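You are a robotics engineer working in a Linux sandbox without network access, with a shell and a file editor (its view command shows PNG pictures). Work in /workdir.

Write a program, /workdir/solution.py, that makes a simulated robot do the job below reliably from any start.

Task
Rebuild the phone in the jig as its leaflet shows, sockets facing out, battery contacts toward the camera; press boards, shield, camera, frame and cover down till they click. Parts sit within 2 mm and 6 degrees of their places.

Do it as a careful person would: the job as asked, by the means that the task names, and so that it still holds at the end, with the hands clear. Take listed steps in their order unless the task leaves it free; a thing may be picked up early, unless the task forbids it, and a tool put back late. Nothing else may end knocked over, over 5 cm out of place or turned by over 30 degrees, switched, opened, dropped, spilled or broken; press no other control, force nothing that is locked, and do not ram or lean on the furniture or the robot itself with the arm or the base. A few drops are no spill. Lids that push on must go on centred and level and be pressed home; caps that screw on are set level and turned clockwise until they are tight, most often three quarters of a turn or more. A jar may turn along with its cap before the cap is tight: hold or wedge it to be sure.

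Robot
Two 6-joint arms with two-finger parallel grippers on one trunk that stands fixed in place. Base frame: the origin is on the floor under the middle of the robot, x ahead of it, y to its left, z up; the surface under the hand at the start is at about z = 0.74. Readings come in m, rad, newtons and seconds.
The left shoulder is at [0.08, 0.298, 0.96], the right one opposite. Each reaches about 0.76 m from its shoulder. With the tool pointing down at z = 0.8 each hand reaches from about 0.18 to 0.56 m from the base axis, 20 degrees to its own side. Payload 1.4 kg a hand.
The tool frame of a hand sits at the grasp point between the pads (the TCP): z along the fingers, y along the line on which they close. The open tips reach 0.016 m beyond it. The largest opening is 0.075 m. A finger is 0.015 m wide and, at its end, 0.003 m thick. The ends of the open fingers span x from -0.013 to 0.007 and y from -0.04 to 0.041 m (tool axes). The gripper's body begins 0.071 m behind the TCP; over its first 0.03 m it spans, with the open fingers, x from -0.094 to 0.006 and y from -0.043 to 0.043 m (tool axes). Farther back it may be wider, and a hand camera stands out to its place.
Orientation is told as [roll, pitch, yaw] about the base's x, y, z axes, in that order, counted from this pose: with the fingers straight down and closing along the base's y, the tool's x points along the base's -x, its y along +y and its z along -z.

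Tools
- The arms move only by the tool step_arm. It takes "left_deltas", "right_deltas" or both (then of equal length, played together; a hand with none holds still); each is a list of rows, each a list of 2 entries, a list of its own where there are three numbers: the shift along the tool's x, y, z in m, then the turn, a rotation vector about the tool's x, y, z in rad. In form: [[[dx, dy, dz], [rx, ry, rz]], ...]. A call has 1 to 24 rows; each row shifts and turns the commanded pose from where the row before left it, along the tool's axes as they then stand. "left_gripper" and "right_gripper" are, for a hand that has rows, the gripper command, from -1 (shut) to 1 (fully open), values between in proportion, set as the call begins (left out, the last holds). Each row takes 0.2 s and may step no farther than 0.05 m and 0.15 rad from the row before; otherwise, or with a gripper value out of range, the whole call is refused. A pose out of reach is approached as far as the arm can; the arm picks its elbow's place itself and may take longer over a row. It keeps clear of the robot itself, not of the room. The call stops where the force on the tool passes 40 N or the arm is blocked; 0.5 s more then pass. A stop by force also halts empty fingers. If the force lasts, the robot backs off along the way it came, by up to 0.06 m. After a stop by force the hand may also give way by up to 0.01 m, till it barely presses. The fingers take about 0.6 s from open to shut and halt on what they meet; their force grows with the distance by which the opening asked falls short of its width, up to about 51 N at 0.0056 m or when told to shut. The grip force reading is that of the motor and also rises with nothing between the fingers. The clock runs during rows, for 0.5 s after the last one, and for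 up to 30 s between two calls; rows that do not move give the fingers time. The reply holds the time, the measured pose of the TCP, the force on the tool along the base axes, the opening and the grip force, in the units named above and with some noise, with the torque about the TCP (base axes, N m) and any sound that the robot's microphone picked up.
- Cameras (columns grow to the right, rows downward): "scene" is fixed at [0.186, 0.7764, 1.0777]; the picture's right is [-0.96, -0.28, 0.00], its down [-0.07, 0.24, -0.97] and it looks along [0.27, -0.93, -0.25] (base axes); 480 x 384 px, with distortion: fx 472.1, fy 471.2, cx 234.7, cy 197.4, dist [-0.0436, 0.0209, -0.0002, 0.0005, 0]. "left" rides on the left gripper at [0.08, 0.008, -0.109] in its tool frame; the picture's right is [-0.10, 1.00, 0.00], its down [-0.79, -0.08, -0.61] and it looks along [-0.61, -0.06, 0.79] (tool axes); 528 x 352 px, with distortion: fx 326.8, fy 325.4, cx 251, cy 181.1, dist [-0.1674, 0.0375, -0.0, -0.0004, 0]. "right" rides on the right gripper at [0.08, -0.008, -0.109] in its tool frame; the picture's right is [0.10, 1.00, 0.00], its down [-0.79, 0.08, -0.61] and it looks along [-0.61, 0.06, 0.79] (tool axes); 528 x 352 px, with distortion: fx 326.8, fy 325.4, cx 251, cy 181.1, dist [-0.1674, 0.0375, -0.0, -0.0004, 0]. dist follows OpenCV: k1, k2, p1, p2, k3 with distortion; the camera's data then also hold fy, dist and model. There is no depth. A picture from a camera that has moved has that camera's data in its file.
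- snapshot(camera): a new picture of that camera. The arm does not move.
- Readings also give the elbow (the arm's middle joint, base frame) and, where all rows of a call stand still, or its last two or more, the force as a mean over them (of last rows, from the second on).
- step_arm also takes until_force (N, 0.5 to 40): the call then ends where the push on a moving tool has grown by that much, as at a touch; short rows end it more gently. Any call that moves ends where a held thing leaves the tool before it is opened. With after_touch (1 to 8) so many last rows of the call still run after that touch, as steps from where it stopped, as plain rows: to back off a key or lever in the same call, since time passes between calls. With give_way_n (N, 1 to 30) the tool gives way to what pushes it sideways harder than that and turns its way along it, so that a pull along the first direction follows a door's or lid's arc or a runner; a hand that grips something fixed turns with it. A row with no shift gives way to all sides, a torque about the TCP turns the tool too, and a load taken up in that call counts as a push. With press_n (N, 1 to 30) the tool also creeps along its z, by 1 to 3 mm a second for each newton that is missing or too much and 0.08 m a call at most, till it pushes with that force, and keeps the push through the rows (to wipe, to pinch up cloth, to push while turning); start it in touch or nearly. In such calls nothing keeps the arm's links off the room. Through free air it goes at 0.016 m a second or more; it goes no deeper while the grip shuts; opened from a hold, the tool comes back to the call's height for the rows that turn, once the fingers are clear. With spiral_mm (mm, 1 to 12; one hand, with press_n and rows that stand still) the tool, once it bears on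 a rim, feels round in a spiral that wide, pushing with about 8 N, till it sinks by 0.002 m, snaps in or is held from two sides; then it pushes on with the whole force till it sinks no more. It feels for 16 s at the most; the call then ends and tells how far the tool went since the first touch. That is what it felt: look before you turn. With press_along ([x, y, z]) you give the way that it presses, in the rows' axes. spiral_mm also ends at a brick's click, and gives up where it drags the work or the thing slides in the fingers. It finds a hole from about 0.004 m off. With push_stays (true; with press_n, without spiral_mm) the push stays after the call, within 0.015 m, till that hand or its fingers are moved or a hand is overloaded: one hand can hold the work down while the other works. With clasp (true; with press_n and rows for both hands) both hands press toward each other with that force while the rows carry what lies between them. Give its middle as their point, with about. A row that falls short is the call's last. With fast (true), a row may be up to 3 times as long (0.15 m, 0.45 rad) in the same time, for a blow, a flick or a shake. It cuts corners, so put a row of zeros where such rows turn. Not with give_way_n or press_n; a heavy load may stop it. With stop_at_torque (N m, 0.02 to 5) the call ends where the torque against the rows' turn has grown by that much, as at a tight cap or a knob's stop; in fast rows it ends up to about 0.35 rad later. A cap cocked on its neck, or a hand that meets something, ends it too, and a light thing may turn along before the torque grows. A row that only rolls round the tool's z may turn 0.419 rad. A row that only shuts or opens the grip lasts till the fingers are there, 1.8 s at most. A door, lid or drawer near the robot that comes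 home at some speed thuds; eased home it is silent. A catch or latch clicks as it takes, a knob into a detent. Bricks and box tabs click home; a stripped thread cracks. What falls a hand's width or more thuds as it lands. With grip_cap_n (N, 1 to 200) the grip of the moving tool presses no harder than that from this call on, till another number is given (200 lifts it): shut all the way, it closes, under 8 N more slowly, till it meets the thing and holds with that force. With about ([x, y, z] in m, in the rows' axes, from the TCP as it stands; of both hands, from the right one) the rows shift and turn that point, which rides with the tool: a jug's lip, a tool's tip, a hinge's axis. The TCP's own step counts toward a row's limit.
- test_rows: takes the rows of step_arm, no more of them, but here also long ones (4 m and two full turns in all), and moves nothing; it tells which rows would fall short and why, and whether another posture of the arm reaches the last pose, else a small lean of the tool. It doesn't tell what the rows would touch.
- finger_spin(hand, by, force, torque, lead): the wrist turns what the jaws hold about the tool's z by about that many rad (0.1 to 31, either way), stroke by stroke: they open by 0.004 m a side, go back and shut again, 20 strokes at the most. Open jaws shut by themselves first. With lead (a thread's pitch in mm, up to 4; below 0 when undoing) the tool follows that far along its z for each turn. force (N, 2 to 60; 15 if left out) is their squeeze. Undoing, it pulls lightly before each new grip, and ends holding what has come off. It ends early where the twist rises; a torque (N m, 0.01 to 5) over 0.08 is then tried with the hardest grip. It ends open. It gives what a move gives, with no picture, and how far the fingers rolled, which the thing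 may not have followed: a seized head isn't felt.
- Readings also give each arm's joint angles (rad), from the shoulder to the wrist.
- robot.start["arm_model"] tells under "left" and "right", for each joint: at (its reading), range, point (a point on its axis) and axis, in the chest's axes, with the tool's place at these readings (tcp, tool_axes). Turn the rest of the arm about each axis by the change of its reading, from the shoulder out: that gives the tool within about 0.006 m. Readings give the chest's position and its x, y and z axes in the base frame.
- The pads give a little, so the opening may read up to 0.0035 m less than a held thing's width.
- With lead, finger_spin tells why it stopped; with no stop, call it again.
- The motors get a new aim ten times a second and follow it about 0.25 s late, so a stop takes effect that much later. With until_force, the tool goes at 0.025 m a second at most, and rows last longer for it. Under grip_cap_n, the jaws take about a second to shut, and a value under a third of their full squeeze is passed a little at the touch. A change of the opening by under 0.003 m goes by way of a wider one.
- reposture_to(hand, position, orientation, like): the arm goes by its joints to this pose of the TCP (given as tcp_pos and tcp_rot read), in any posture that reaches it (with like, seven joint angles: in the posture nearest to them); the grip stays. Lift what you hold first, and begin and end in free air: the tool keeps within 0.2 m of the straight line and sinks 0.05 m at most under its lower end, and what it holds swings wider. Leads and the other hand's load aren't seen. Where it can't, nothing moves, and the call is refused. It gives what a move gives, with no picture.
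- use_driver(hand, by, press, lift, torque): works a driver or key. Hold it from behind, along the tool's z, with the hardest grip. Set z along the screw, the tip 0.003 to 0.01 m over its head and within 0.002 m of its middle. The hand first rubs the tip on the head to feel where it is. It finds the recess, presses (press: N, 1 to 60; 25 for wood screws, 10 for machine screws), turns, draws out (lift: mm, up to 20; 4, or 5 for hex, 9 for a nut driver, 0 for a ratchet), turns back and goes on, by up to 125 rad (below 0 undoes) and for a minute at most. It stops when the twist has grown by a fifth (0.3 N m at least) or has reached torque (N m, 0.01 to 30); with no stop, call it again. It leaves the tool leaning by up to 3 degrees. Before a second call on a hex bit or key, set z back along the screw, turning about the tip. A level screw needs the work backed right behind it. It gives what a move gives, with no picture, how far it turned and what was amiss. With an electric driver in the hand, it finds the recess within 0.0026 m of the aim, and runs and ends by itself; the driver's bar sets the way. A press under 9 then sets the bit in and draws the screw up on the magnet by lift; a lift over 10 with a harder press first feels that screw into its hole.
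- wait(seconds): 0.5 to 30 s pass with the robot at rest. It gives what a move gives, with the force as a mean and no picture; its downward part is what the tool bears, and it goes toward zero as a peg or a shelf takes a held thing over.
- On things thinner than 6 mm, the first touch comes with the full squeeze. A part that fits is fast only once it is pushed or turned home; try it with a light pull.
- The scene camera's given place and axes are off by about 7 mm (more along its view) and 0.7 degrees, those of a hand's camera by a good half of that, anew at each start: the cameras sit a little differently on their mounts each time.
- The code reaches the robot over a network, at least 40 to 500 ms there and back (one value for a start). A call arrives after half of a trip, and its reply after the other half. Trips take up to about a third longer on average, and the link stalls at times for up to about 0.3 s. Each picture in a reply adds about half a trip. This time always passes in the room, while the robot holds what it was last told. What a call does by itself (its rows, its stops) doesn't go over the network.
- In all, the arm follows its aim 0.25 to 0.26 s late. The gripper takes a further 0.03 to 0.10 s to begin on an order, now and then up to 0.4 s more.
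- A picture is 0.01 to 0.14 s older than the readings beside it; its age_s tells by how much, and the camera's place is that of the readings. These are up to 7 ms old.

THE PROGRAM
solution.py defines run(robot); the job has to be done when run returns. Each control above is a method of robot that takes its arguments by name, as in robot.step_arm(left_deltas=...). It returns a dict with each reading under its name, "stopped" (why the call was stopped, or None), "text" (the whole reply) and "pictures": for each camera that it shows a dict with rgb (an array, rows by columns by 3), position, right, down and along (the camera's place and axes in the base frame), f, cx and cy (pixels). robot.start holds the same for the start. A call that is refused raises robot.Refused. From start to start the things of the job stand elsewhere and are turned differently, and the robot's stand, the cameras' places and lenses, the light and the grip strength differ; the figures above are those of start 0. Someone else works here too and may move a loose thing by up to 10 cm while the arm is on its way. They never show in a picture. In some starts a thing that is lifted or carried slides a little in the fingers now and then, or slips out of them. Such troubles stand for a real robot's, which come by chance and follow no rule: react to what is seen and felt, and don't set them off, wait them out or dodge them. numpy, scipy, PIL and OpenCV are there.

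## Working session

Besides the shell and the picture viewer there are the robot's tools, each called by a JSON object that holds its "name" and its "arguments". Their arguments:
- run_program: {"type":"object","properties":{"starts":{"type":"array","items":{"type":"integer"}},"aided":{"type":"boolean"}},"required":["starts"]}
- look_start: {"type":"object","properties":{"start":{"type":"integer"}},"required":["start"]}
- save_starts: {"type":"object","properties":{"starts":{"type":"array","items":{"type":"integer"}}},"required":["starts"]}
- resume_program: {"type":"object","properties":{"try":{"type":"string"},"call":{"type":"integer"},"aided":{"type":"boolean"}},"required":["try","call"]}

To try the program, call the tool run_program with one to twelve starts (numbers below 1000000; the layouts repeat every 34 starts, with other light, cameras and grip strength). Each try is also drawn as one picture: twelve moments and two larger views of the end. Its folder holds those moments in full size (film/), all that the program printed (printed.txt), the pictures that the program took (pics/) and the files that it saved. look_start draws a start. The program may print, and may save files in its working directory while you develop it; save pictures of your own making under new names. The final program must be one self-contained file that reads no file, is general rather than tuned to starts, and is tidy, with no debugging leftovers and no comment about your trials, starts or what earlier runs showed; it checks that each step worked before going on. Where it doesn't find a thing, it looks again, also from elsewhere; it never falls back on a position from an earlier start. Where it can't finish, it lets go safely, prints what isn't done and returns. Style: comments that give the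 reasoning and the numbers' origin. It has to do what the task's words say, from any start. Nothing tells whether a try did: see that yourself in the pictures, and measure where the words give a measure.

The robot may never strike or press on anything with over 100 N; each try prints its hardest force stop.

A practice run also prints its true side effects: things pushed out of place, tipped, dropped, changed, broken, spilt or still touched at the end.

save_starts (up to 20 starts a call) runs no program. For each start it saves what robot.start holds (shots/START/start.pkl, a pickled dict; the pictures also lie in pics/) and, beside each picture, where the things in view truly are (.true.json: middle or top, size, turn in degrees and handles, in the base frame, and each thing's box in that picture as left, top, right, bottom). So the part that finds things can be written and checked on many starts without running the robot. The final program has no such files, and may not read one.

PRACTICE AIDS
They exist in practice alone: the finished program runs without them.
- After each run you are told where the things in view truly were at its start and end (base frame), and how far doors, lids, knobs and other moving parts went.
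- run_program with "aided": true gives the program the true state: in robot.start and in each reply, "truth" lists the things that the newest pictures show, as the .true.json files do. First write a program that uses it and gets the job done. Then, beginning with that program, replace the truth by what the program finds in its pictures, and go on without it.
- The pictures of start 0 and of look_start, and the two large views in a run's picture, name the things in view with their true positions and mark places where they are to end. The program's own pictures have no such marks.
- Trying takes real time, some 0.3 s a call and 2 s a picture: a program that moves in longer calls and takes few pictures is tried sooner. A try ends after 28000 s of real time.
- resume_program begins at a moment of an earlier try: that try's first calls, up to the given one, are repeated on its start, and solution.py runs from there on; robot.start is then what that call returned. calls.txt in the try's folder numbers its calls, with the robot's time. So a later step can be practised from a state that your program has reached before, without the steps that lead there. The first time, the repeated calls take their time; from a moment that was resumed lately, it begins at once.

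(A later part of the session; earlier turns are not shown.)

```bash
cd /workdir; cat src/e_bench.py
```

```text
# ---------------------------------------------------------------------------------------------
# The bench: what stands where.

REACH = (250, 775, -525, 525)       # the stretch of the table in which the arms can work


class Part(Thing):
    """A part of the phone, and how it is handled.

    home:   where it lies on its board
    seat:   where it belongs, on the chassis
    hold:   x and y of the middle of what the fingers take it by
    widths: its width there along x and along y; None where the fingers have no room
    tips:   the least and the most height of the fingertips over its underside
    rim:    the height, over its seat, of the wall that it goes into or over
    press:  where it is pressed till it clicks; None if it only lies in its pocket
    """

    def __init__(self, name, solids, home, seat, widths, tips, rim, hold=(0, 0), press=None):
        super().__init__(name, solids)
        self.home, self.seat, self.widths, self.tips = home, pose(seat), widths, tips
        self.rim, self.hold, self.press = rim, hold, press
        self.half = np.abs(self.corners[:, :2]).max(0)
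        # A lid is hooked over the phone's far end and then shut, so it is steered by its far edge; the others by their middle.
        self.lid = self.half[1] > 50
        self.lead = pose([0, self.half[1] * self.lid, 0])
        self.round = name == "buzzer"
        self.alike = {"buzzer": 1, "camera": 90, "shield": 180, "speaker": 180}.get(name, 360)     # degrees after which it looks the same
        self.site, self.clicked = None, False
        self.misses = 0         # how many times running the jaws have shut on nothing where it was seen
        self.mistaken = []      # places where something else was taken for it
        self.former = None      # its pose in the hand before it was last seen to slide

    def entry(self, height, beyond=0.0):
        """Its pose on the way in, from its seat. A lid may lie beyond that, and has its near end up by 0.1 rad."""
        return pose([0, beyond * self.lid, height]) @ self.lead @ pose(axes=turn([-0.1 * self.lid, 0, 0])) @ inverse(self.lead)


class Site:
    """The jig or a board, standing level on the mat, with the things that go with it."""

    def __init__(self, base, foot, layout):
        self.base, self.foot, self.layout = base, foot, layout
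        self.parts = list(layout)
        self.fix = None

    @property
    def things(self):
        return [self.base] + self.parts

    def receive(self, part):
        part.site, part.carried = self, False
        self.parts.append(part)

    def give_up(self, part):
        part.site = None
        self.parts.remove(part)


def make_parts():
    """In the leaflet's order. Where that is free, the buzzer comes first, as its fingers would brush the camera."""
    return [
        Part("logic board", logic_shape(), pose((-46, 39.5, 14.15)), (0.05, 8.8, 4.95), (15.8, 13.9), (0.4, 1.8), 0.3, (13, 14.85), (0, 14.85, 0.75)),
        Part("shield", shield_shape(), pose((34, 56, 12)), (-11, 23.6, 5.45), (20.3, 16.3), (0, 1.2), 1.9, press=(0, 0, 2.65)),
        Part("buzzer", buzzer_shape(), pose((40, -14, 13.9)), (17.15, 46.7, 3.6), (10.7, 10.7), (0.3, 1.9), 1.3),
        Part("camera", camera_shape(), pose((-8, -14, 13.95)), (0.05, 46.1, 3.2), (11.8, 11.8), (1.7, 3.3), 1.7, press=(0, 0, 7.1)),
        Part("earphone socket", earphone_shape(), pose((-56, -14, 14)), (-17.55, 46.45, 3.1), (8.8, 13.8), (1.3, 3), 1.8),
        Part("port board", port_shape(), pose((-42, -60, 14.05)), (-10.45, -47.95, 3.5), (8.6, 12), (1, 2.5), 1.5, (0.5, 0), (0.5, 0, 3.95)),
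        Part("speaker", speaker_shape(), pose((22, -60, 13.9)), (14.05, -48, 3.2), (16.8, 12.1), (1.3, 3), 1.9),
        Part("frame", frame_shape(), pose((-46, 27, 11.25)), (0.1, -0.1, 2.2), (59.1, None), (-1.2, 2), 2.6, (0, -28), (0, 14, 7.7)),
        Part("battery", battery_shape(), pose((0, -76, 13.85), yaw=90), (-4.4, -15.7, 3.5), (39.4, 45.6), (2.3, 3.9), 6.4),
        Part("cover", cover_shape(), pose((46, 25, 11.8)), (0.1, -0.1, 6.25), (58.8, None), (0.6, 2.6), 3.6, (0, -28), (0, 0, 4.85)),
    ]


class Bench:
    AT_REST = spread((0.7, 0.7, 0.05), (0.1, 0.1, 1.5))     # a part on its post, or the chassis in the jig
    WANDER = spread((0.15, 0.15, 0.01), (0.02, 0.02, 0.2))  # added for each picture, as their errors are alike
    NUDGED = spread((4, 4, 0.5), (1, 1, 8))
    SLID = spread((0.2, 1, 2.5), (8, 0.5, 0.5))     # x is the line on which the fingers close
    WANDER_IN_HAND = spread(0.08, 0.05)

    def __init__(self, robot):
        self.sounds = []
        self.arms = [Arm(robot, side, self.sounds) for side in ("left", "right")]
        self.built = {}         # the parts in the phone, with their poses on the chassis
        self.parts = make_parts()
        self.chassis = Thing("chassis", chassis_shape())
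        self.jig = Site(Thing("jig", jig_shape()), TABLE + 24, {self.chassis: np.eye(4)})
        self.boards = [Site(Thing("white board", white_board_shape()), TABLE, {part: part.home for part in self.parts[:7]}),
                       Site(Thing("grey board", grey_board_shape()), TABLE, {part: part.home for part in self.parts[7:]})]
        self.sites = [self.jig] + self.boards
        for site in self.sites:
            for thing in site.parts:
                thing.site = site

    def build_in(self, part):
        """A part that has clicked sits within 0.3 mm of its seat, which is closer than it can be measured."""
        self.jig.give_up(part)
        offset = to_twist(inverse(self.chassis.pose @ part.seat) @ part.pose)
        self.built[part] = part.seat @ from_twist(offset * (0 if part.clicked else 0.7))
        self.rebuild()

    def single_out(self, part):
        part.pose = self.chassis.pose @ self.built.pop(part)
        self.jig.receive(part)
        self.rebuild()

    def rebuild(self):
        """What is in the phone moves with the chassis, so it is seen as one thing with it."""
        self.chassis.reshape(chassis_shape() + [solid.placed(at) for part, at in self.built.items() for solid in part.solids])

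    def park(self, arm):
        side = 1 if arm.side == "left" else -1
        tool = pose([230, 340 * side, 1000], tool_axes(0, 0))
        if np.linalg.norm(arm.tool[:3, 3] - tool[:3, 3]) > 60:
            arm.travel(tool)

    def take_turn(self, arm):
        for other in self.arms:
            if other is not arm:
                self.park(other)

    def overlook(self, arm, point, distance=270, heading=0, least_tilt=0):
        """Takes the camera to where it has that point in the part of its picture that the fingers leave free."""
        self.take_turn(arm)
        ray = np.array([0, -0.25, 1]) / np.hypot(0.25, 1)
        for tilt in range(least_tilt, 46, 5):
            tool = pose(axes=tool_axes(heading, tilt))
            camera = tool @ arm.mount
            sight = camera[:3, :3] @ ray
            tool[:3, 3] = point - camera[:3, 3] - sight * max(distance, (point[2] - camera[2, 3] - CRUISE) / sight[2])
            if arm.linkage.reaches(tool):
                arm.travel(tool, None if arm.held else 75)
                return True
        return False

    def seek(self, arm, site, picture):
        """Looks for a site all over a picture; gives the view that fits, or None."""
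        camera = picture.pose
        hiding = [thing for thing in (arm.fingers, arm.held) if thing]
        known = site.fix is not None
        offsets = {thing: inverse(site.base.pose) @ thing.pose if known else site.layout[thing] for thing in site.parts}
        offsets[site.base] = np.eye(4)
        solids = [solid.placed(offsets[thing]) for thing in site.things for solid in thing.solids]

        def matches(limits, yaws, count):
            plan = Plan(picture, camera, [(thing, thing.pose) for thing in hiding], limits, TABLE + 12, 3.5)
            return plan.matches(solids, site.foot, yaws, 175, count=count)

        places = matches(REACH, range(0, 360, 10), 4)
        if known:
            places += matches(span(150, 150, *site.base.pose[:2, 3]), yaw_of(site.base.pose) + np.array([-8, 0, 8]), 1)
        best = None
        for at in places:
            copies = [copy.copy(thing) for thing in site.things]
            for thing, twin in zip(site.things, copies):
                twin.pose, twin.spread = at @ offsets[thing], self.AT_REST * (thing is not site.base)
            # The match has fixed the direction to the site. Its distance and slant are as poor as the readings.
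            ray, camera_spread = at[:3, 3] - camera[:3, 3], spread(4, (2.5, 2.5, 4))
            camera_spread[:3, :3] += 0.04 ** 2 * np.outer(ray, ray)
            view = best_view(picture, camera, at[:3, 3], camera_spread, copies, hiding, restarts=1)
            if best is None or view.merit > best.merit:
                best = view
        # Wrong matches come to a merit of about 0, an emptied board to 50. A first fix is to rest on more than that.
        if best is None or best.merit < (35 if known else 100) or best.support(*best.traced) < (0.5 if known else 0.55):
            return None
        return best

    def sight(self, arm, site, picture):
        """Finds a site anew, and fixes its pose if it had none or has been moved."""
        view = self.seek(arm, site, picture)
        if view is None:
            return False
        seen_from = inverse(view.poses[0]) @ view.camera
        if site.fix is not None:
            camera, camera_spread = arm.camera(site, 1)
            miss = twist_between(camera @ inverse(arm.mount), site.base.pose @ seen_from @ inverse(arm.mount))
            if miss @ np.linalg.solve(camera_spread + spread(2, 0.5), miss) > 30:
                site.fix = None
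        if site.fix is None:
            site.fix, site.base.pose = object(), view.poses[0]
            believed = arm.camera(site, 1)[0] @ inverse(seen_from)
            site.base.pose = pose([*believed[:2, 3], site.foot], yaw=yaw_of(believed))
        for thing, twin, at in zip(site.parts, view.traced[1:], view.poses[1:]):
            thing.pose, thing.spread = site.base.pose @ inverse(view.poses[0]) @ at, self.AT_REST
        true_tool = site.base.pose @ seen_from @ inverse(arm.mount)
        arm.error.learn(arm.joints, site, twist_between(arm.tool, true_tool), spread(1.5, 0.4))
        return True

    def survey(self):
        """Sweeps the mat within reach, each arm its own half, till the jig and both boards are found."""
        left, right = self.arms
        for arm, x, y in [(left, 520, 150), (right, 540, -150), (left, 580, 0), (right, 520, -300), (left, 500, 300),
                          (right, 620, 30), (left, 420, 100), (right, 420, -100), (left, 650, 200), (right, 650, -200)]:
            if all(site.fix for site in self.sites):
                return
            if self.overlook(arm, np.array([x, y, TABLE]), 360):
                picture = arm.picture()
                for site in self.sites:
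                    if site.fix is None:
                        self.sight(arm, site, picture)
        missing = [site.base.name for site in self.sites if site.fix is None]
        if missing:
            raise Trouble("not found: " + ", ".join(missing))

    def acquaint(self, arm, site):
        """An arm that has not seen a site yet is off by too much for the edges alone."""
        if not any(sample["fix"] is site.fix for sample in arm.error.samples):
            self.resight(arm, site)

    def resight(self, arm, site):
        for distance, heading in ((290, 0), (380, 0), (320, 30), (320, -30)):
            if self.overlook(arm, site.base.pose[:3, 3], distance, heading) and self.sight(arm, site, arm.picture()):
                return
        raise Trouble(f"the {site.base.name} is not to be seen")

    @staticmethod
    def slide(arm, at_tips):
        """Carries a spread from the fingertips, with x across them and z upright, to the held part."""
        hand = inverse(arm.held.pose) @ arm.fingers.pose
        carry = adjoint(pose(apply(hand, TIP), yaw=np.degrees(np.arctan2(hand[1, 1], hand[0, 1]))))
        return carry @ at_tips @ carry.T

    def look(self, arm, site):
        """Takes a picture and brings the camera's pose and those of the things in it up to date."""
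        picture = arm.picture()
        carried = [thing for thing in (arm.fingers, arm.held) if thing]
        for thing in site.parts:
            thing.spread = thing.spread + self.WANDER
        for thing in carried:
            thing.spread = thing.spread + self.WANDER_IN_HAND
        camera, camera_spread = arm.camera(site, 1)
        unsure = np.trace(camera_spread[:3, :3]) > 3 ** 2
        view = best_view(picture, camera, arm.tool[:3, 3], 2 * camera_spread, site.things + carried, good=0.55, restarts=5 * unsure)
        held = arm.held
        # An edge behind a held part can feign a slide, so its former pose is heard again in each picture.
        if held and held.former is not None and view.anew(held, held.former, held.spread).merit > view.merit_of(held):
            held.pose, held.former = held.former, None
            view = View(picture, camera, arm.tool[:3, 3], 2 * camera_spread, view.traced, guess=view.unknowns)
        for index, part in enumerate(view.traced):
            if isinstance(part, Part) and view.sought[index] > 10 and (part.carried or view.support(part) < 0.3):
                wider = part.spread + (self.slide(arm, self.SLID) if part.carried else self.NUDGED)
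                second = view.anew(part, part.pose, wider, 2)
                # If the part has not moved, the wider spread alone gains up to about 2 and 0.04 for each point.
                if second.merit > view.merit_of(part) + 2.5 + 0.05 * second.sought[0] and second.support(*second.traced) > 0.4:
                    guess = view.unknowns.copy()
                    part.former, part.spread, guess[1 + index] = part.pose, wider, second.unknowns[1]
                    view = View(picture, camera, arm.tool[:3, 3], 2 * camera_spread, view.traced, guess=guess)
        # A right fit finds 0.35 to 0.8 of the edges, a wrong one up to 0.35. Less will do if it is close to what was expected.
        view.trusted = view.support(*site.things) > (0.3 if np.sum(view.unknowns[0] ** 2) < 6 else 0.42)
        if view.trusted:
            arm.error.learn(arm.joints, site, twist_between(arm.tool, view.camera @ inverse(arm.mount)), 0.5 * view.spread_of(),
                            arm.pushing)
            carried += site.parts
        for thing in carried:
            if view.support(thing) > 0.3:
                thing.pose, thing.spread = view.pose_of(thing), view.spread_of(thing)
        return view

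    def weigh(self, part, views, guess, guess_spread):
        """Fits a part in the phone to several views, from a guess of its pose on the chassis. Gives merit, pose and spread."""
        merit = 0
        for view in views:
            chassis = view.pose_of(self.chassis)
            fit = view.anew(part, chassis @ guess, guess_spread)
            merit, guess, guess_spread = merit + fit.merit, inverse(chassis) @ fit.poses[0], fit.spread_of(*fit.traced) + self.WANDER
        return merit, guess, guess_spread

    def nearest_site(self, point):
        return min(self.sites, key=lambda site: np.linalg.norm(site.base.pose[:2, 3] - point[:2]))

    def spot(self, arm, part, view, target):
        """Seeks a part round a point, lying on whatever is there. Gives its pose, or None."""
        picture, camera, last = view.picture, view.camera, part.pose
        others = [thing for site in self.sites for thing in site.things if thing is not part]
        placed = [(thing, inverse(camera) @ thing.pose) for thing in others]
        hiding = [(arm.fingers, arm.fingers.pose)] + [(thing, at) for thing, at in placed if isinstance(thing, Part)]
        plan = Plan(picture, camera, hiding, span(105, 105, *target[:2]), TABLE + 6 + part.height, max(0.7, part.half.max() / 16))
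        # Metal may look darker than it is, which comes to the same as a brighter ground.
        grounds = MAT_COLOUR, (165, 165, 162), (250, 250, 245), (70, 72, 75)
        guesses = [board.base.pose @ part.home for board in self.boards if part in board.layout]
        for at in (at for ground in grounds for at in plan.matches(part.solids, TABLE + 6, range(0, 360, 15), 70, ground, 5)):
            # It rests on the highest thing that lies behind it in the picture, or else on the mat.
            points = apply(inverse(camera) @ at, part.corners[::3] * [0.6, 0.6, 0] + [*(0.4 * np.array(part.hold)), 0])
            behind = apply(camera, points * (cast(points[:, :2] / points[:, 2:], placed)[0] / points[:, 2])[:, None])
            foot = max(TABLE, np.percentile(behind[:, 2], 85))
            ray = raised(at, part.height)[:3, 3] - camera[:3, 3]
            top = camera[:3, 3] + ray * (foot + part.height - camera[2, 3]) / ray[2]
            guesses += [pose([*top[:2], foot], yaw=yaw) for yaw in (yaw_of(at), yaw_of(last))]

        fits = []
        for at in guesses:
            # Of the turns that look alike, the one nearest to its last is the likeliest.
            twin = copy.copy(part)
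            twin.pose = pose(at[:3, 3], yaw=yaw_of(at) + part.alike * np.round((yaw_of(last) - yaw_of(at)) / part.alike))
            twin.spread = spread((2, 2, 1.5), (4, 4, 8))
            fit = View(picture, camera, at[:3, 3], spread(0, 0), [twin], others + [arm.fingers])
            apart = np.linalg.norm([at[:2, 3] - place[:2, 3] for place in [last] + part.mistaken], axis=1)
            doubt = apart[0] / 30 + 8 * np.sum(apart[1:] < 6)
            if fit.support(twin) > 0.3 and fit.merit > doubt - 4:
                doubt += 60 * (0.05 - np.clip(fit.gain(twin), -0.2, 0.2))
                twin.pose, twin.spread = fit.poses[0], fit.spread_of(twin)
                fits.append((fit.merit - doubt, doubt, twin))

        # Edges that the known things explain as well speak for nothing, so what counts is the whole picture's gain.
        def merit(things):
            return View(picture, camera, target, spread(0, 0), others + things, [arm.fingers]).merit

        bare = merit([])
        gains = [(merit([twin]) - bare - doubt, twin.pose) for _, doubt, twin in sorted(fits, key=lambda fit: -fit[0])[:8]]
        gain, at = max(gains, key=lambda pair: pair[0], default=(0, None))
        return at if gain > 8 else None      # parts come to 15 or more, odd things on the mat to 7

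    def search(self, part):
        """Looks for a part round the place where it was last, from ever farther around. Gives whether it is found."""
        around = [(0, 0, 0), (0, 0, 30), (0, 0, -30), (-80, 0, 0), (0, 100, 0), (0, -100, 0), (80, 0, 0),
                  (-90, 130, 0), (-90, -130, 0), (70, 170, 0), (70, -170, 0), (-180, 0, 0), (0, 0, 15)]
        for x, y, heading in around:
            target = np.r_[part.pose[:2, 3] + [x, y], TABLE + 6]
            site = self.nearest_site(target)
            for arm in sorted(self.arms, key=lambda arm: np.linalg.norm(arm.linkage.points[0] - target)):
                self.acquaint(arm, site)
                if self.overlook(arm, target, 170 + part.half.max(), heading, 0 if x or y else 20):
                    at = self.spot(arm, part, self.look(arm, site), target)
                    if at is not None:
                        part.pose, part.spread = at, spread((1.5, 1.5, 1), (2, 2, 8))
                        self.nearest_site(part.pose[:3, 3]).receive(part)
                        return True
                    break
        return False
```

```bash
cd /workdir; sed -n 1,420p src/f_job.py
```

```text
# ---------------------------------------------------------------------------------------------
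# The job.

class Grasp:
    """Which arm takes a part, and how: the hand's pose in the part's axes."""

    SQUEEZE = 3.0       # mm by which the opening asked falls short of the part's width, at 9 N a mm

    def __init__(self, arm, part, heading, tilt):
        self.arm, self.part, self.heading = arm, part, heading
        self.width = part.widths[heading // 90 % 2]
        self.hand = pose(axes=tool_axes(90 + heading, tilt))
        self.tip = np.r_[part.hold, np.mean(part.tips)]
        if part.round:
            # It touches the pads along one upright line, and is squeezed out once the top of that leaves them.
            # So the pads' corner, 1.4 mm up the fingers, is put where that point lies equally far inside both of its edges.
            lean = np.radians(tilt)
            self.tip[1] = (part.height - self.tip[2] - 1.4 * np.cos(lean)) * np.tan(lean - np.pi / 4) + 1.4 * np.sin(lean)
        self.hand[:3, 3] = self.tip - self.hand[:3, :3] @ TIP


def levelled(at):
    return pose(at[:3, 3], yaw=yaw_of(at))


class Job:
    IN_JIG = spread((0.9, 0.9, 0.15), (0.2, 0.15, 0.6))     # the phone has 1.3 mm of play there
    BEYOND = 3.5        # mm by which a lid starts beyond the phone, where the round corners leave it room sideways
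    FIRM = 3.5          # N upward at which something bears the hand; the joints' friction alone reads up to 2.5

    def __init__(self, robot):
        self.bench = Bench(robot)
        self.jig, self.chassis = self.bench.jig, self.bench.chassis
        self.buzzer = next(part for part in self.bench.parts if part.round)
        self.grasp = None       # the last one taken
        self.unseen = 0         # in how many pictures running the held part has not been made out
        self.popped = 0         # how many parts have popped out and not clicked in again
        self.tampings = 2       # how often the buzzer may still be levelled

    # Places

    def seat(self, part):
        return self.chassis.pose @ part.seat

    def offset(self, part):
        """A part's pose from its seat."""
        return inverse(self.seat(part)) @ (self.grasp.arm.camera(self.jig)[0] @ part.pose if part.carried else part.pose)

    def miss(self, part, goal):
        """The twist (mm and degrees) that the part's lead lacks of a pose given from the seat."""
        return DEGREES * twist_between(self.offset(part) @ part.lead, goal @ part.lead)

    def tips_on(self, part):
        """Where the fingertips are on the held part."""
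        return apply(inverse(part.pose) @ self.grasp.arm.fingers.pose, TIP)

    # Taking a part

    def plan(self, part, goals, site, headings):
        """The best grasp that reaches a part where it lies and at those goals, or None.

        An upright hand sees best and a bent elbow moves most finely. Past a tilt of 50 degrees
        the hand's camera would come down on the table.
        """
        options = []
        for arm, heading in itertools.product(self.bench.arms, headings):
            for tilt in range(20, 51, 5) if part.widths[heading // 90 % 2] else []:
                grasp, elbow = Grasp(arm, part, heading, tilt), 1.0
                for at, where in [(levelled(part.pose), part.site)] + [(goal, site) for goal in goals]:
                    tool = arm.tool_for(at @ grasp.hand, where)
                    if not arm.linkage.reaches(tool):
                        break
                    elbow = min(elbow, arm.linkage.solve(tool)[0][2])
                else:
                    options.append((tilt + abs(heading) / 10 + 40 * (1 - elbow) + 150 * max(0, 0.78 - elbow), grasp))
        return min(options, key=lambda option: option[0])[1] if options else None

    def fetch(self, part):
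        """Takes a part so that it can go into the phone; failing that, first lays it down better turned."""
        seat = self.seat(part)
        headings = (0, -90, 90) if part.name == "battery" else (0,)
        goals = [seat, seat @ part.entry(0)]
        errand = [self.seat(self.buzzer)] if part.name == "earphone socket" else []
        grasp = self.plan(part, goals + errand, self.jig, headings) or self.plan(part, goals, self.jig, headings)
        if grasp:
            return self.pick(grasp)
        board, place = self.resting_place(part)
        for angle in sorted(range(-150, 151, 30), key=abs):
            goal = pose(place[:3, 3], yaw=yaw_of(seat) + angle)
            grasp = self.plan(part, [goal], board, (0, -90, 90, 180))
            if grasp:
                self.pick(grasp)
                return self.set_down(part, goal @ grasp.hand, board)
        raise Trouble(f"the {part.name} is out of reach")

    def resting_place(self, part):
        """A large part has its posts. A small one is safer on the free patch amid the white board."""
        board = next(board for board in self.bench.boards if part in board.layout)
        return board, board.base.pose @ (part.home if part.half.max() > 15 else pose((10, 20, 5.6)))

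    def look_at(self, arm, part):
        """Looks at a part that is to be taken. If it is not where it was, it counts as lost."""
        site, fix = part.site, part.site.fix
        for _ in range(2):
            view = self.bench.look(arm, site)
            if view.trusted and view.support(part) + view.gain(part) > 0.3:
                return
        if not view.trusted:
            self.bench.resight(arm, site)
            if site.fix is not fix:
                raise Trouble(f"the {site.base.name} has been moved")
        self.lose(part)

    @staticmethod
    def lose(part):
        part.site.give_up(part)
        part.mistaken.append(part.pose)
        raise Trouble(f"the {part.name} is not where it was")

    def pick(self, grasp):
        bench, arm, part, site = self.bench, grasp.arm, grasp.part, grasp.part.site
        self.grasp, self.unseen = grasp, 0
        bench.take_turn(arm)
        bench.acquaint(arm, site)
        # In the phone, and round the logic board's can, the fingers have only 2.5 mm a side.
        gap = grasp.width + (4 if site is self.jig and part.half.max() < 15 else 4.5 if part.hold[0] > 5 else 8)
        low, high = part.tips
        wide = grasp.width > 30
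        window = np.array([1, 3 if wide else 0.85 if part.round else 1.1 if part.half.max() < 8 else 1.6, 0.35 * (high - low), 1.5, 0.6 if wide else 1.2, 1.5])

        def target(height):
            return arm.tool_for(raised(levelled(part.pose) @ grasp.hand, height), site)

        def tips():
            return levelled(part.pose) @ pose(grasp.tip, yaw=grasp.heading)

        def astray():
            return apply(inverse(tips()) @ arm.hand(site), TIP) / window[:3]

        arm.travel(target(45), gap)
        self.look_at(arm, part)
        arm.shift(target(13))
        arm.creep(target(7), tips(), (1.5, 2, 2, 2, 2, 2))
        self.look_at(arm, part)
        for _ in range(8):
            arm.creep(target(0), tips(), window)
            self.look_at(arm, part)
            if (np.abs(astray()) < [1.6, 1.3, 1.3]).all():
                break
        else:
            raise Trouble(f"the fingers do not come to rest at the {part.name}")
        arm.grip(grasp.width - grasp.SQUEEZE)
        # Closing may slide the part; in the phone it may also right it.
        part.spread = spread((1, 1, 0.5), (4, 4, 3)) if site is self.jig else spread((1, 1, 0.12), (1, 1, 2))
        bench.look(arm, site)
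        part.misses = 0 if self.holds() else part.misses + 1
        if part.misses or np.abs(astray()[:2]).max() > 2.5 or not -3 < astray()[2] < 2:
            # From down here the camera cannot tell how far it has been pushed, so the next try starts from above.
            arm.grip(gap)
            part.spread = part.spread + spread((2, 2, 0.1), (1, 1, 4))
            if part.misses > 1:
                self.lose(part)
            raise Trouble(f"no good hold of the {part.name}")
        site.give_up(part)
        part.pose, part.former, part.carried, arm.held = inverse(arm.camera(site)[0]) @ part.pose, None, True, part
        part.spread = part.spread + spread(0.15, 0.7)
        arm.lift()

    def holds(self):
        """On a part the pads give by about a third of the squeeze; on nothing the jaws come to the opening asked."""
        return -0.7 * Grasp.SQUEEZE < self.grasp.arm.gap - self.grasp.width < 1.5

    def let_go(self, part, site):
        """Ends the push first, as fingertips that bear on a board drag it out of its catches when they open."""
        arm = self.grasp.arm
        part.pose, arm.held = arm.camera(site)[0] @ part.pose, None
        part.spread = spread((1, 1, 0.7), (4, 4, 3))
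        site.receive(part)
        arm.relax()
        arm.loosen()
        arm.lift()

    def set_down(self, part, hand, board):
        """Lays the held part down, with the hand turned as in that pose."""
        arm, bench = self.grasp.arm, self.bench
        place = self.resting_place(part)[1]

        def target(height):
            at = hand @ inverse(arm.fingers.pose) @ part.pose
            lowest = min(apply(at, part.corners)[:, 2].min(), apply(hand, TIP)[2])
            return arm.tool_for(pose([*(place[:2, 3] - at[:2, 3]), place[2, 3] - lowest + height]) @ hand, board)

        bench.acquaint(arm, board)
        arm.travel(target(45))
        bench.look(arm, board)
        arm.shift(target(13))
        for height in (6, 0.5):
            arm.creep(target(height), place, (1.5, 1.5, 1, 2, 2, 2))
            bench.look(arm, board)
        self.let_go(part, board)
        part.pose = pose([*part.pose[:2, 3], place[2, 3]], yaw=yaw_of(part.pose))
        part.spread = spread((2, 2, 0.1), (0.5, 0.5, 5))

    def lay_aside(self, part):
        """It is laid as it is to go into the phone, but a long part rather as its posts stand."""
        arm, (board, place) = self.grasp.arm, self.resting_place(part)
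        hands = [at @ self.grasp.hand for at in (pose(place[:3, 3], yaw=yaw_of(self.seat(part))), place)]
        hands = [hand for hand in hands if arm.linkage.reaches(arm.tool_for(hand, board))] or hands[:1]
        self.set_down(part, hands[-1 if part.half.max() > 25 else 0], board)

    # Putting it in

    def jolt(self):
        """When touched, the phone may shift in the jig; it is never far from its middle."""
        if self.grasp.part.name == "frame":
            return      # the little that the frame leaves in view of the chassis would only mislead
        chassis, base = self.chassis, self.jig.base.pose
        chassis.pose = base @ from_twist(0.85 * to_twist(inverse(base) @ chassis.pose))
        chassis.spread = 0.72 * chassis.spread + 0.28 * self.IN_JIG

    def look_in(self, arm):
        part = arm.held
        if arm.pushing:
            self.jolt()
        if arm.pushing and part:
            # What is pushed on may swivel between the pads.
            part.spread = part.spread + self.bench.slide(arm, spread(0, (1.5, 0, 0)))
        view = self.bench.look(arm, self.jig)
        if part and not self.holds():
            raise Trouble(f"the {part.name} has left the fingers")
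        self.unseen = self.unseen + 1 if part and view.support(part) < 0.25 else 0

    def clicked(self, part):
        """Whether the part in work has snapped in. Which part a pop comes from is not to be heard, so pops are counted."""
        while self.bench.sounds:
            sound = self.bench.sounds.pop(0)
            if sound == "snap" and part.press and not part.clicked:
                part.clicked = True
            else:
                self.popped = max(0, self.popped + (sound == "pop") - (sound == "snap"))
        return part.clicked

    @staticmethod
    def window(part):
        """How closely a part is steered: the pockets' bevelled rims take it in from about 0.6 mm off."""
        return np.r_[0.6, 0.9 if part.lid else 0.6, 1.5, 1.2, np.minimum(1.5, np.degrees(0.4 / part.half))]

    def hover(self, arm, part):
        """Brings the part to 3 mm over the rim. Gives False if it has slid too far in the fingers."""
        def target(height):
            hand = self.seat(part) @ part.entry(height, self.BEYOND) @ inverse(part.pose) @ arm.fingers.pose
            return arm.tool_for(hand, self.jig)

        def well_held():
            slid = DEGREES * to_twist(inverse(part.pose) @ arm.fingers.pose @ inverse(self.grasp.hand))
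            return (self.tips_on(part)[2] > part.tips[0] - 1 and np.abs(slid[3:]).max() < 12 and self.unseen < 3
                    and lean_of(target(0) @ pose(axes=DOWN)) < 58 and arm.linkage.reaches(pose([-12, 0, 0]) @ target(0)))

        self.bench.acquaint(arm, self.jig)
        if not well_held():
            return False
        arm.travel(target(45))
        self.look_in(arm)
        if not well_held():
            return False
        arm.shift(target(part.rim + 14))
        arm.creep(target(part.rim + 8), self.seat(part) @ part.lead, (1.5, 2, 2, 2, 2, 2))
        self.look_in(arm)
        window = self.window(part) * [1.3, 1.6, 1.3, 1, 1, 1]
        for _ in range(5):
            if not well_held():
                return False
            arm.creep(target(part.rim + 2.5), self.seat(part) @ part.lead, window)
            self.look_in(arm)
            if self.clicked(part) or (np.abs(self.miss(part, part.entry(part.rim + 2.5, self.BEYOND))) < 1.5 * window).all():
                return True
        raise Trouble(f"the {part.name} does not come to rest over its place")

    def steer(self, arm, part, goal, steps, firm=FIRM, low=-np.inf, shutting=False):
        """Steers the held part toward a pose, or till it is that low, and looks.

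        It goes down only by about 1 mm a step, and only till something bears it.
        """
        arm.pushing = True
        window = self.window(part) * [0.6, 0.6, 0.3, 0.7, 1, 1]
        lead = pose([*part.hold, 0]) if shutting else part.lead
        for _ in range(steps):
            miss, borne = DEGREES * twist_between(self.offset(part) @ lead, goal @ lead), arm.force[2]
            miss[3] *= not shutting
            # A reading below 0 tells that the joints' friction has to be turned round first, at about 0.3 N a mm.
            miss[2] = np.clip(miss[2], 1.5 * min(borne, 0) - 1.3, 0)
            if borne > firm:
                miss[2:5] = [borne > firm + 2, 0, 0]
            if self.clicked(part) or (np.abs(miss) < window).all():
                break
            arm.step(miss, self.seat(part) @ lead, window)
            arm.unwind()
            if self.offset(part)[2, 3] < low and arm.force[2] < firm:
                break
        if not self.clicked(part):
            self.look_in(arm)

    def rub_in(self, arm, part):
        """Rubs the level part over the rim till it has sunk into its pocket, or as far as the fingers let it.

        The camera looks along y and judges that worst. So a part that stays on the rim is swept to and fro that way,
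        and one that stays low is taken to be in.
        """
        aims, swept = [1.3, -1.3, 2.6, -2.6, 0, 0], 0
        aim = stays = lows = 0
        for turns in range(16):
            x, y, z = self.offset(part)[:3, 3]
            aside = max(abs(x), abs(y) - swept)
            sunk = max(0.45, 0.4 * part.rim, 1.07 * part.rim - self.tips_on(part)[2] + 0.3)
            lows = lows + 1 if z < sunk and abs(x) < 1.2 and aside < 2.5 else 0
            if self.clicked(part) or lows > 2 or z < sunk and aside < 0.6 + 0.3 * (part.rim - z) + 0.03 * turns:
                return
            if aside > 5:
                break
            arrived = max(abs(x), abs(y - aim)) < 0.8
            stays += arrived and arm.force[2] > self.FIRM
            if swept or stays > 2:
                if not aims:
                    return
                aim = aims.pop(0)
                swept = max(swept, abs(aim))
            depth = 1.5 if arrived or swept else 0.4
            self.steer(arm, part, pose([0, aim, min(z, part.rim) - depth]), 5, self.FIRM + 0.2 * min(turns, 8), sunk - 0.2)
        raise Trouble(f"the {part.name} does not go in")

    def hook_on(self, arm, part):
        """Lowers a lid's far wall behind the phone and draws it back, so that the round corners centre it. Then shuts it."""
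        self.steer(arm, part, part.entry(part.rim - 2, self.BEYOND), 14)
        for turns in range(7):
            x, y, z = -self.miss(part, np.eye(4))[:3]
            low = z < part.rim - 0.6
            if self.clicked(part) or y < 0.7 and abs(x) < 0.55 + 0.1 * turns and (low or turns > 2):
                break
            if y < -2.5 or abs(x) > 4 or turns == 6:
                raise Trouble(f"the {part.name} does not go on")
            # A wall that is not yet below the rim would pass over it, so it is only brought near.
            self.steer(arm, part, part.entry(part.rim - 2, -1.6 if low else 0.8), 6, self.FIRM + 0.4 * turns)
        # The hand does not turn for this: with its far edge borne, the lid swivels between the pads.
        # A third of the grip lets it do so easily; the full one would lever that edge down on the camera and pop it.
        arm.ease(9)
        for height in (4, 0.5, -1):
            self.steer(arm, part, pose([0, -0.7, height]), 7, shutting=True)       # drawn back a little, to keep the far wall in touch

    def push(self, arm, sideways, down):
        arm.bear(self.chassis.pose[:3, :3] @ [*sideways, -down])

    def tamp(self, arm, part, under):
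        """Presses on another part with the level underside of the held one. Gives False if that has slid in the fingers."""
        seat, rim = part.seat, part.rim
        part.seat, part.rim = raised(under.seat, under.height), 0.7
        try:
            if not self.hover(arm, part):
                return False
            # Once in touch it is not steered any more, as rubbing would tip the other part.
            self.steer(arm, part, np.eye(4), 8, low=0.8)
            for force in (1.5, 3, 4.5, 6):
                if arm.force[2] < self.FIRM + 1:
                    self.push(arm, (0, 0), force)
            arm.lift()
            return True
        finally:
            part.seat, part.rim = seat, rim

    def level_buzzer(self, arm, part):
        """The buzzer's ring is tapered, and holds it at whatever slant the opening fingers leave it: up to 8 degrees."""
        buzzer = self.buzzer
        while self.tampings and buzzer in self.bench.built:
            self.tampings -= 1
            if not self.tamp(arm, part, buzzer):
                return
            self.bench.single_out(buzzer)
            self.check(arm, buzzer)
            if self.done(buzzer):
                self.tampings *= lean_of(self.offset(buzzer)) > 3
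                self.accept(buzzer)

    def insert(self, part):
        arm = self.grasp.arm
        if part.name == "earphone socket":
            self.level_buzzer(arm, part)
        if not self.hover(arm, part):
            return self.lay_aside(part)
        (self.hook_on if part.lid else self.rub_in)(arm, part)
        # It is pressed while the fingers still keep it from turning.
        for force in (1.5, 3, 5):
            if part.press and not self.clicked(part):
                self.push(arm, (0, 0), force)
        self.let_go(part, self.jig)
        self.check(arm, part)

    # Checking and mending

    def inspect(self, arm, part):
        """Measures a part in the phone from two sides; from one alone, farther and higher look alike. Gives whether it is there."""
        self.jolt()
        self.jolt()
        part.pose, part.spread = self.seat(part), spread((1, 1, 0.7), (4, 4, 3))
        point, views = self.seat(part)[:3, 3], []
        inward = -35 if arm.side == "left" else 35
        for distance, heading in ((150, 0), (150, inward), (200, inward / 2), (200, -inward / 2)):
            if len(views) < 2 and self.bench.overlook(arm, point, distance + part.half[1], heading):
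                view = self.bench.look(arm, self.jig)
                views += [view] * int(view.support(self.jig.base, self.chassis) > 0.42 and view.support(part) + view.gain(part) > 0.3)
        if self.clicked(part) and not self.popped:
            return True
        if not views or np.mean([view.gain(part) for view in views]) < 0.025:
            return False

        # With one side on the rim a part's top is off by only 2 or 3 px, so each way of lying is tried by itself.
        seat = inverse(self.chassis.pose) @ self.seat(part)
        rocks = part.round      # the buzzer does, about its middle, by 0.115 rad, till its edge meets the floor
        merit, at, at_spread = self.bench.weigh(part, views, seat, spread((0.5, 0.5, 0.15), (1, 1, 2)))
        fits = [(merit + 3, at, at_spread)]       # the best of eight wrong guesses gains up to 3 by chance
        if not rocks or np.linalg.norm(self.offset(part)[:3, 3]) > 1:
```

```bash
cd /workdir; sed -n '421,$p' src/f_job.py
```

```text
            fits.append(self.bench.weigh(part, views, inverse(self.chassis.pose) @ part.pose, spread(0.3, 1)))
        for angle in np.radians(range(0, 360, 45)):
            way = np.array([np.cos(angle), np.sin(angle), 0])
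            slope = 0.115 if rocks else part.rim / (2 * np.hypot(*(way[:2] * part.half)))
            guess = seat @ pose((way + [0, 0, part.rim / 2]) * (not rocks), turn(slope * np.cross(way, [0, 0, 1])))
            fits.append(self.bench.weigh(part, views, guess, spread((0.4, 0.4, 0.2), 0.7) if rocks else spread((0.7, 0.7, 0.2), (2, 2, 5))))
        _, at, part.spread = max(fits, key=lambda fit: fit[0])
        part.pose = self.chassis.pose @ at
        return True

    def check(self, arm, part):
        if not self.inspect(arm, part):
            self.jig.give_up(part)
            raise Trouble(f"the {part.name} is not in its place")

    def within(self, part, shift, height):
        """The task allows 2 mm and 6 degrees; a quarter of that is left for the error of measuring."""
        miss = DEGREES * to_twist(self.offset(part))
        lean = min(4, np.degrees(1.2 / part.half.max()) + 0.5) * height
        turned = abs(miss[5])
        if part.round:      # the buzzer is levelled afterwards
            lean, turned = 9 * height, 0
        return np.hypot(*miss[:2]) < shift + part.lid and miss[2] < height and np.hypot(*miss[3:5]) < lean and turned < 4.5 * height

    def touch(self, part, aside=(0, 0)):
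        """Sets the shut fingertips on a part in the phone. Gives the arm."""
        at = self.chassis.pose @ self.bench.built[part] if part in self.bench.built else part.pose
        point = apply(at, part.press or (*aside, part.height))
        for tilt, arm in itertools.product(range(20, 51, 5), self.bench.arms):
            hand = pose(axes=tool_axes(90 + yaw_of(self.chassis.pose), tilt))
            hand[:3, 3] = point - hand[:3, :3] @ TIP
            if arm.linkage.reaches(pose([15, 0, 0]) @ arm.tool_for(hand, self.jig)):
                break
        else:
            raise Trouble(f"the {part.name} is out of reach")
        self.bench.take_turn(arm)
        self.bench.acquaint(arm, self.jig)
        arm.travel(arm.tool_for(raised(hand, 45), self.jig), 0)
        self.look_in(arm)
        arm.shift(arm.tool_for(raised(hand, 13), self.jig))
        for height, window in ((6, 1.5), (2.5, 1), (0.6, 1)):
            arm.creep(arm.tool_for(raised(hand, height), self.jig), pose(point), (window, window, window, 3, 3, 3))
            if height > 1:
                self.look_in(arm)
        return arm

    def nudge(self, part):
        """Rubs a part toward its seat with the fingertips, and presses it down; a loose one on its higher side."""
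        away = self.offset(part)
        arm = self.touch(part, 0.45 * part.half * away[2, :2] / max(np.linalg.norm(away[2, :2]), 0.05))
        way = -(away[:2, 3] - part.height * away[:2, 2])
        way /= max(np.linalg.norm(way), 0.5)
        # From 8 N on, a push on the shield levers the logic board out of its catches. Only the lids take more.
        steps = [(0, 2.5), (1.5, 2.5), (2.5, 3), (3, 3.5), (0, 4.5)] + [(0, 6)] * bool(part.press) + [(0, 9), (0, 12)] * part.lid
        for sideways, force in steps:
            if not self.clicked(part):
                self.push(arm, sideways * way, force)
        arm.lift()
        self.check(arm, part)

    def refasten(self):
        """After a pop, measures the parts with catches that lie open. One that has sprung up is to be put in anew.

        If all seem to be in their places, they are pressed till as many have clicked again.
        """
        fastened = [part for part in self.bench.parts if part.press and part in self.bench.built]
        lids = [part for part in fastened if part.lid]
        if lids:
            fastened = [part for part in fastened if part.seat[2, 3] + part.height > lids[-1].seat[2, 3] + lids[-1].height - 0.1]
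        for part in fastened:
            if self.popped:
                self.bench.single_out(part)
                there = self.inspect(self.grasp.arm, part)
                if there and self.within(part, 1.5, 0.8):
                    self.bench.build_in(part)
                    continue
                self.unfasten(part)
                if not there:
                    self.jig.give_up(part)
                return
        for part in fastened:
            if self.popped:
                print(f"Something has popped; pressing the {part.name} again.")
                arm = self.touch(part)
                for force in (2.5, 4, 5.5):
                    self.clicked(part)
                    if self.popped:
                        self.push(arm, (0, 0), force)
                arm.lift()
                self.clicked(part)

    def unfasten(self, part):
        print(f"The {part.name} has popped out.")
        part.clicked, self.popped = False, self.popped - 1

    def recover(self, part):
        """Gets the hands clear after a step has failed. A part that has left the fingers counts as lost."""
        for arm in self.bench.arms:
            if arm.held and not self.holds():
                part.pose, part.carried, arm.held = arm.camera(self.jig)[0] @ part.pose, False, None
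            if arm.held and self.clicked(part):
                self.let_go(part, self.jig)
            elif arm.tool[2, 3] < CRUISE - 20:
                if not arm.held and self.grasp and self.holds():
                    arm.loosen()
                arm.lift()

    def done(self, part):
        """A part clicks only in its place, so a click counts for more than a measurement."""
        if part.press:
            return self.clicked(part) and self.within(part, 3, 2.5)
        return self.within(part, 1.5, 1)

    def accept(self, part):
        if part.name == "frame":
            self.chassis.pose = levelled(part.pose) @ inverse(part.seat)
        miss = DEGREES * to_twist(self.offset(part))
        angle = np.linalg.norm(miss[3:5] if part.round else miss[3:])
        print(f"The {part.name} {'has clicked in' if part.clicked else 'lies'} {np.linalg.norm(miss[:3]):.1f} mm and {angle:.1f} degrees off its place.")
        self.bench.build_in(part)

    def install(self, part):
        """Works on a part till it is seen in its place, and has clicked if it is to."""
        nudged = failed = False
        for _ in range(24):
            try:
                if failed:
                    failed = False
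                    self.recover(part)
                elif part in self.bench.built:
                    return self.refasten()
                elif part.carried:
                    nudged = False
                    self.insert(part)
                elif part.site is None:
                    if not (self.bench.search(part) or self.bench.search(part)):
                        break
                elif part.site is not self.jig:
                    self.fetch(part)
                elif self.done(part):
                    self.accept(part)
                elif part.clicked and self.popped:
                    self.unfasten(part)
                elif self.within(part, 3, 3.5) and not part.clicked and not nudged:
                    nudged = True
                    self.nudge(part)
                else:
                    self.fetch(part)
            except Trouble as trouble:
                print(trouble)
                failed = True
        raise Trouble(f"the {part.name} does not get into its place")

    def missing(self):
        return [part for part in self.bench.parts if part not in self.bench.built]

    def rebuild(self):
        """Always takes up the first part that is missing, as one may also pop or be knocked out again."""
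        for _ in range(2 * len(self.bench.parts)):
            if self.missing():
                self.install(self.missing()[0])

    def withdraw(self):
        """Lays down what is still held, and takes both hands away. A move that is stopped is tried again."""
        for arm, _ in itertools.product(self.bench.arms, range(3)):
            try:
                if arm.held and self.holds():
                    self.lay_aside(arm.held)
                self.bench.park(arm)
            except Trouble as trouble:
                print(trouble)


def run(robot):
    job = Job(robot)
    try:
        job.bench.survey()
        job.rebuild()
    except Trouble as trouble:
        print(trouble)
    job.withdraw()
    if job.missing():
        print("Not in the phone: " + ", ".join(part.name for part in job.missing()))
    elif job.popped:
        print("A part has popped and has not clicked in again.")
    else:
        print("The phone is rebuilt.")
```

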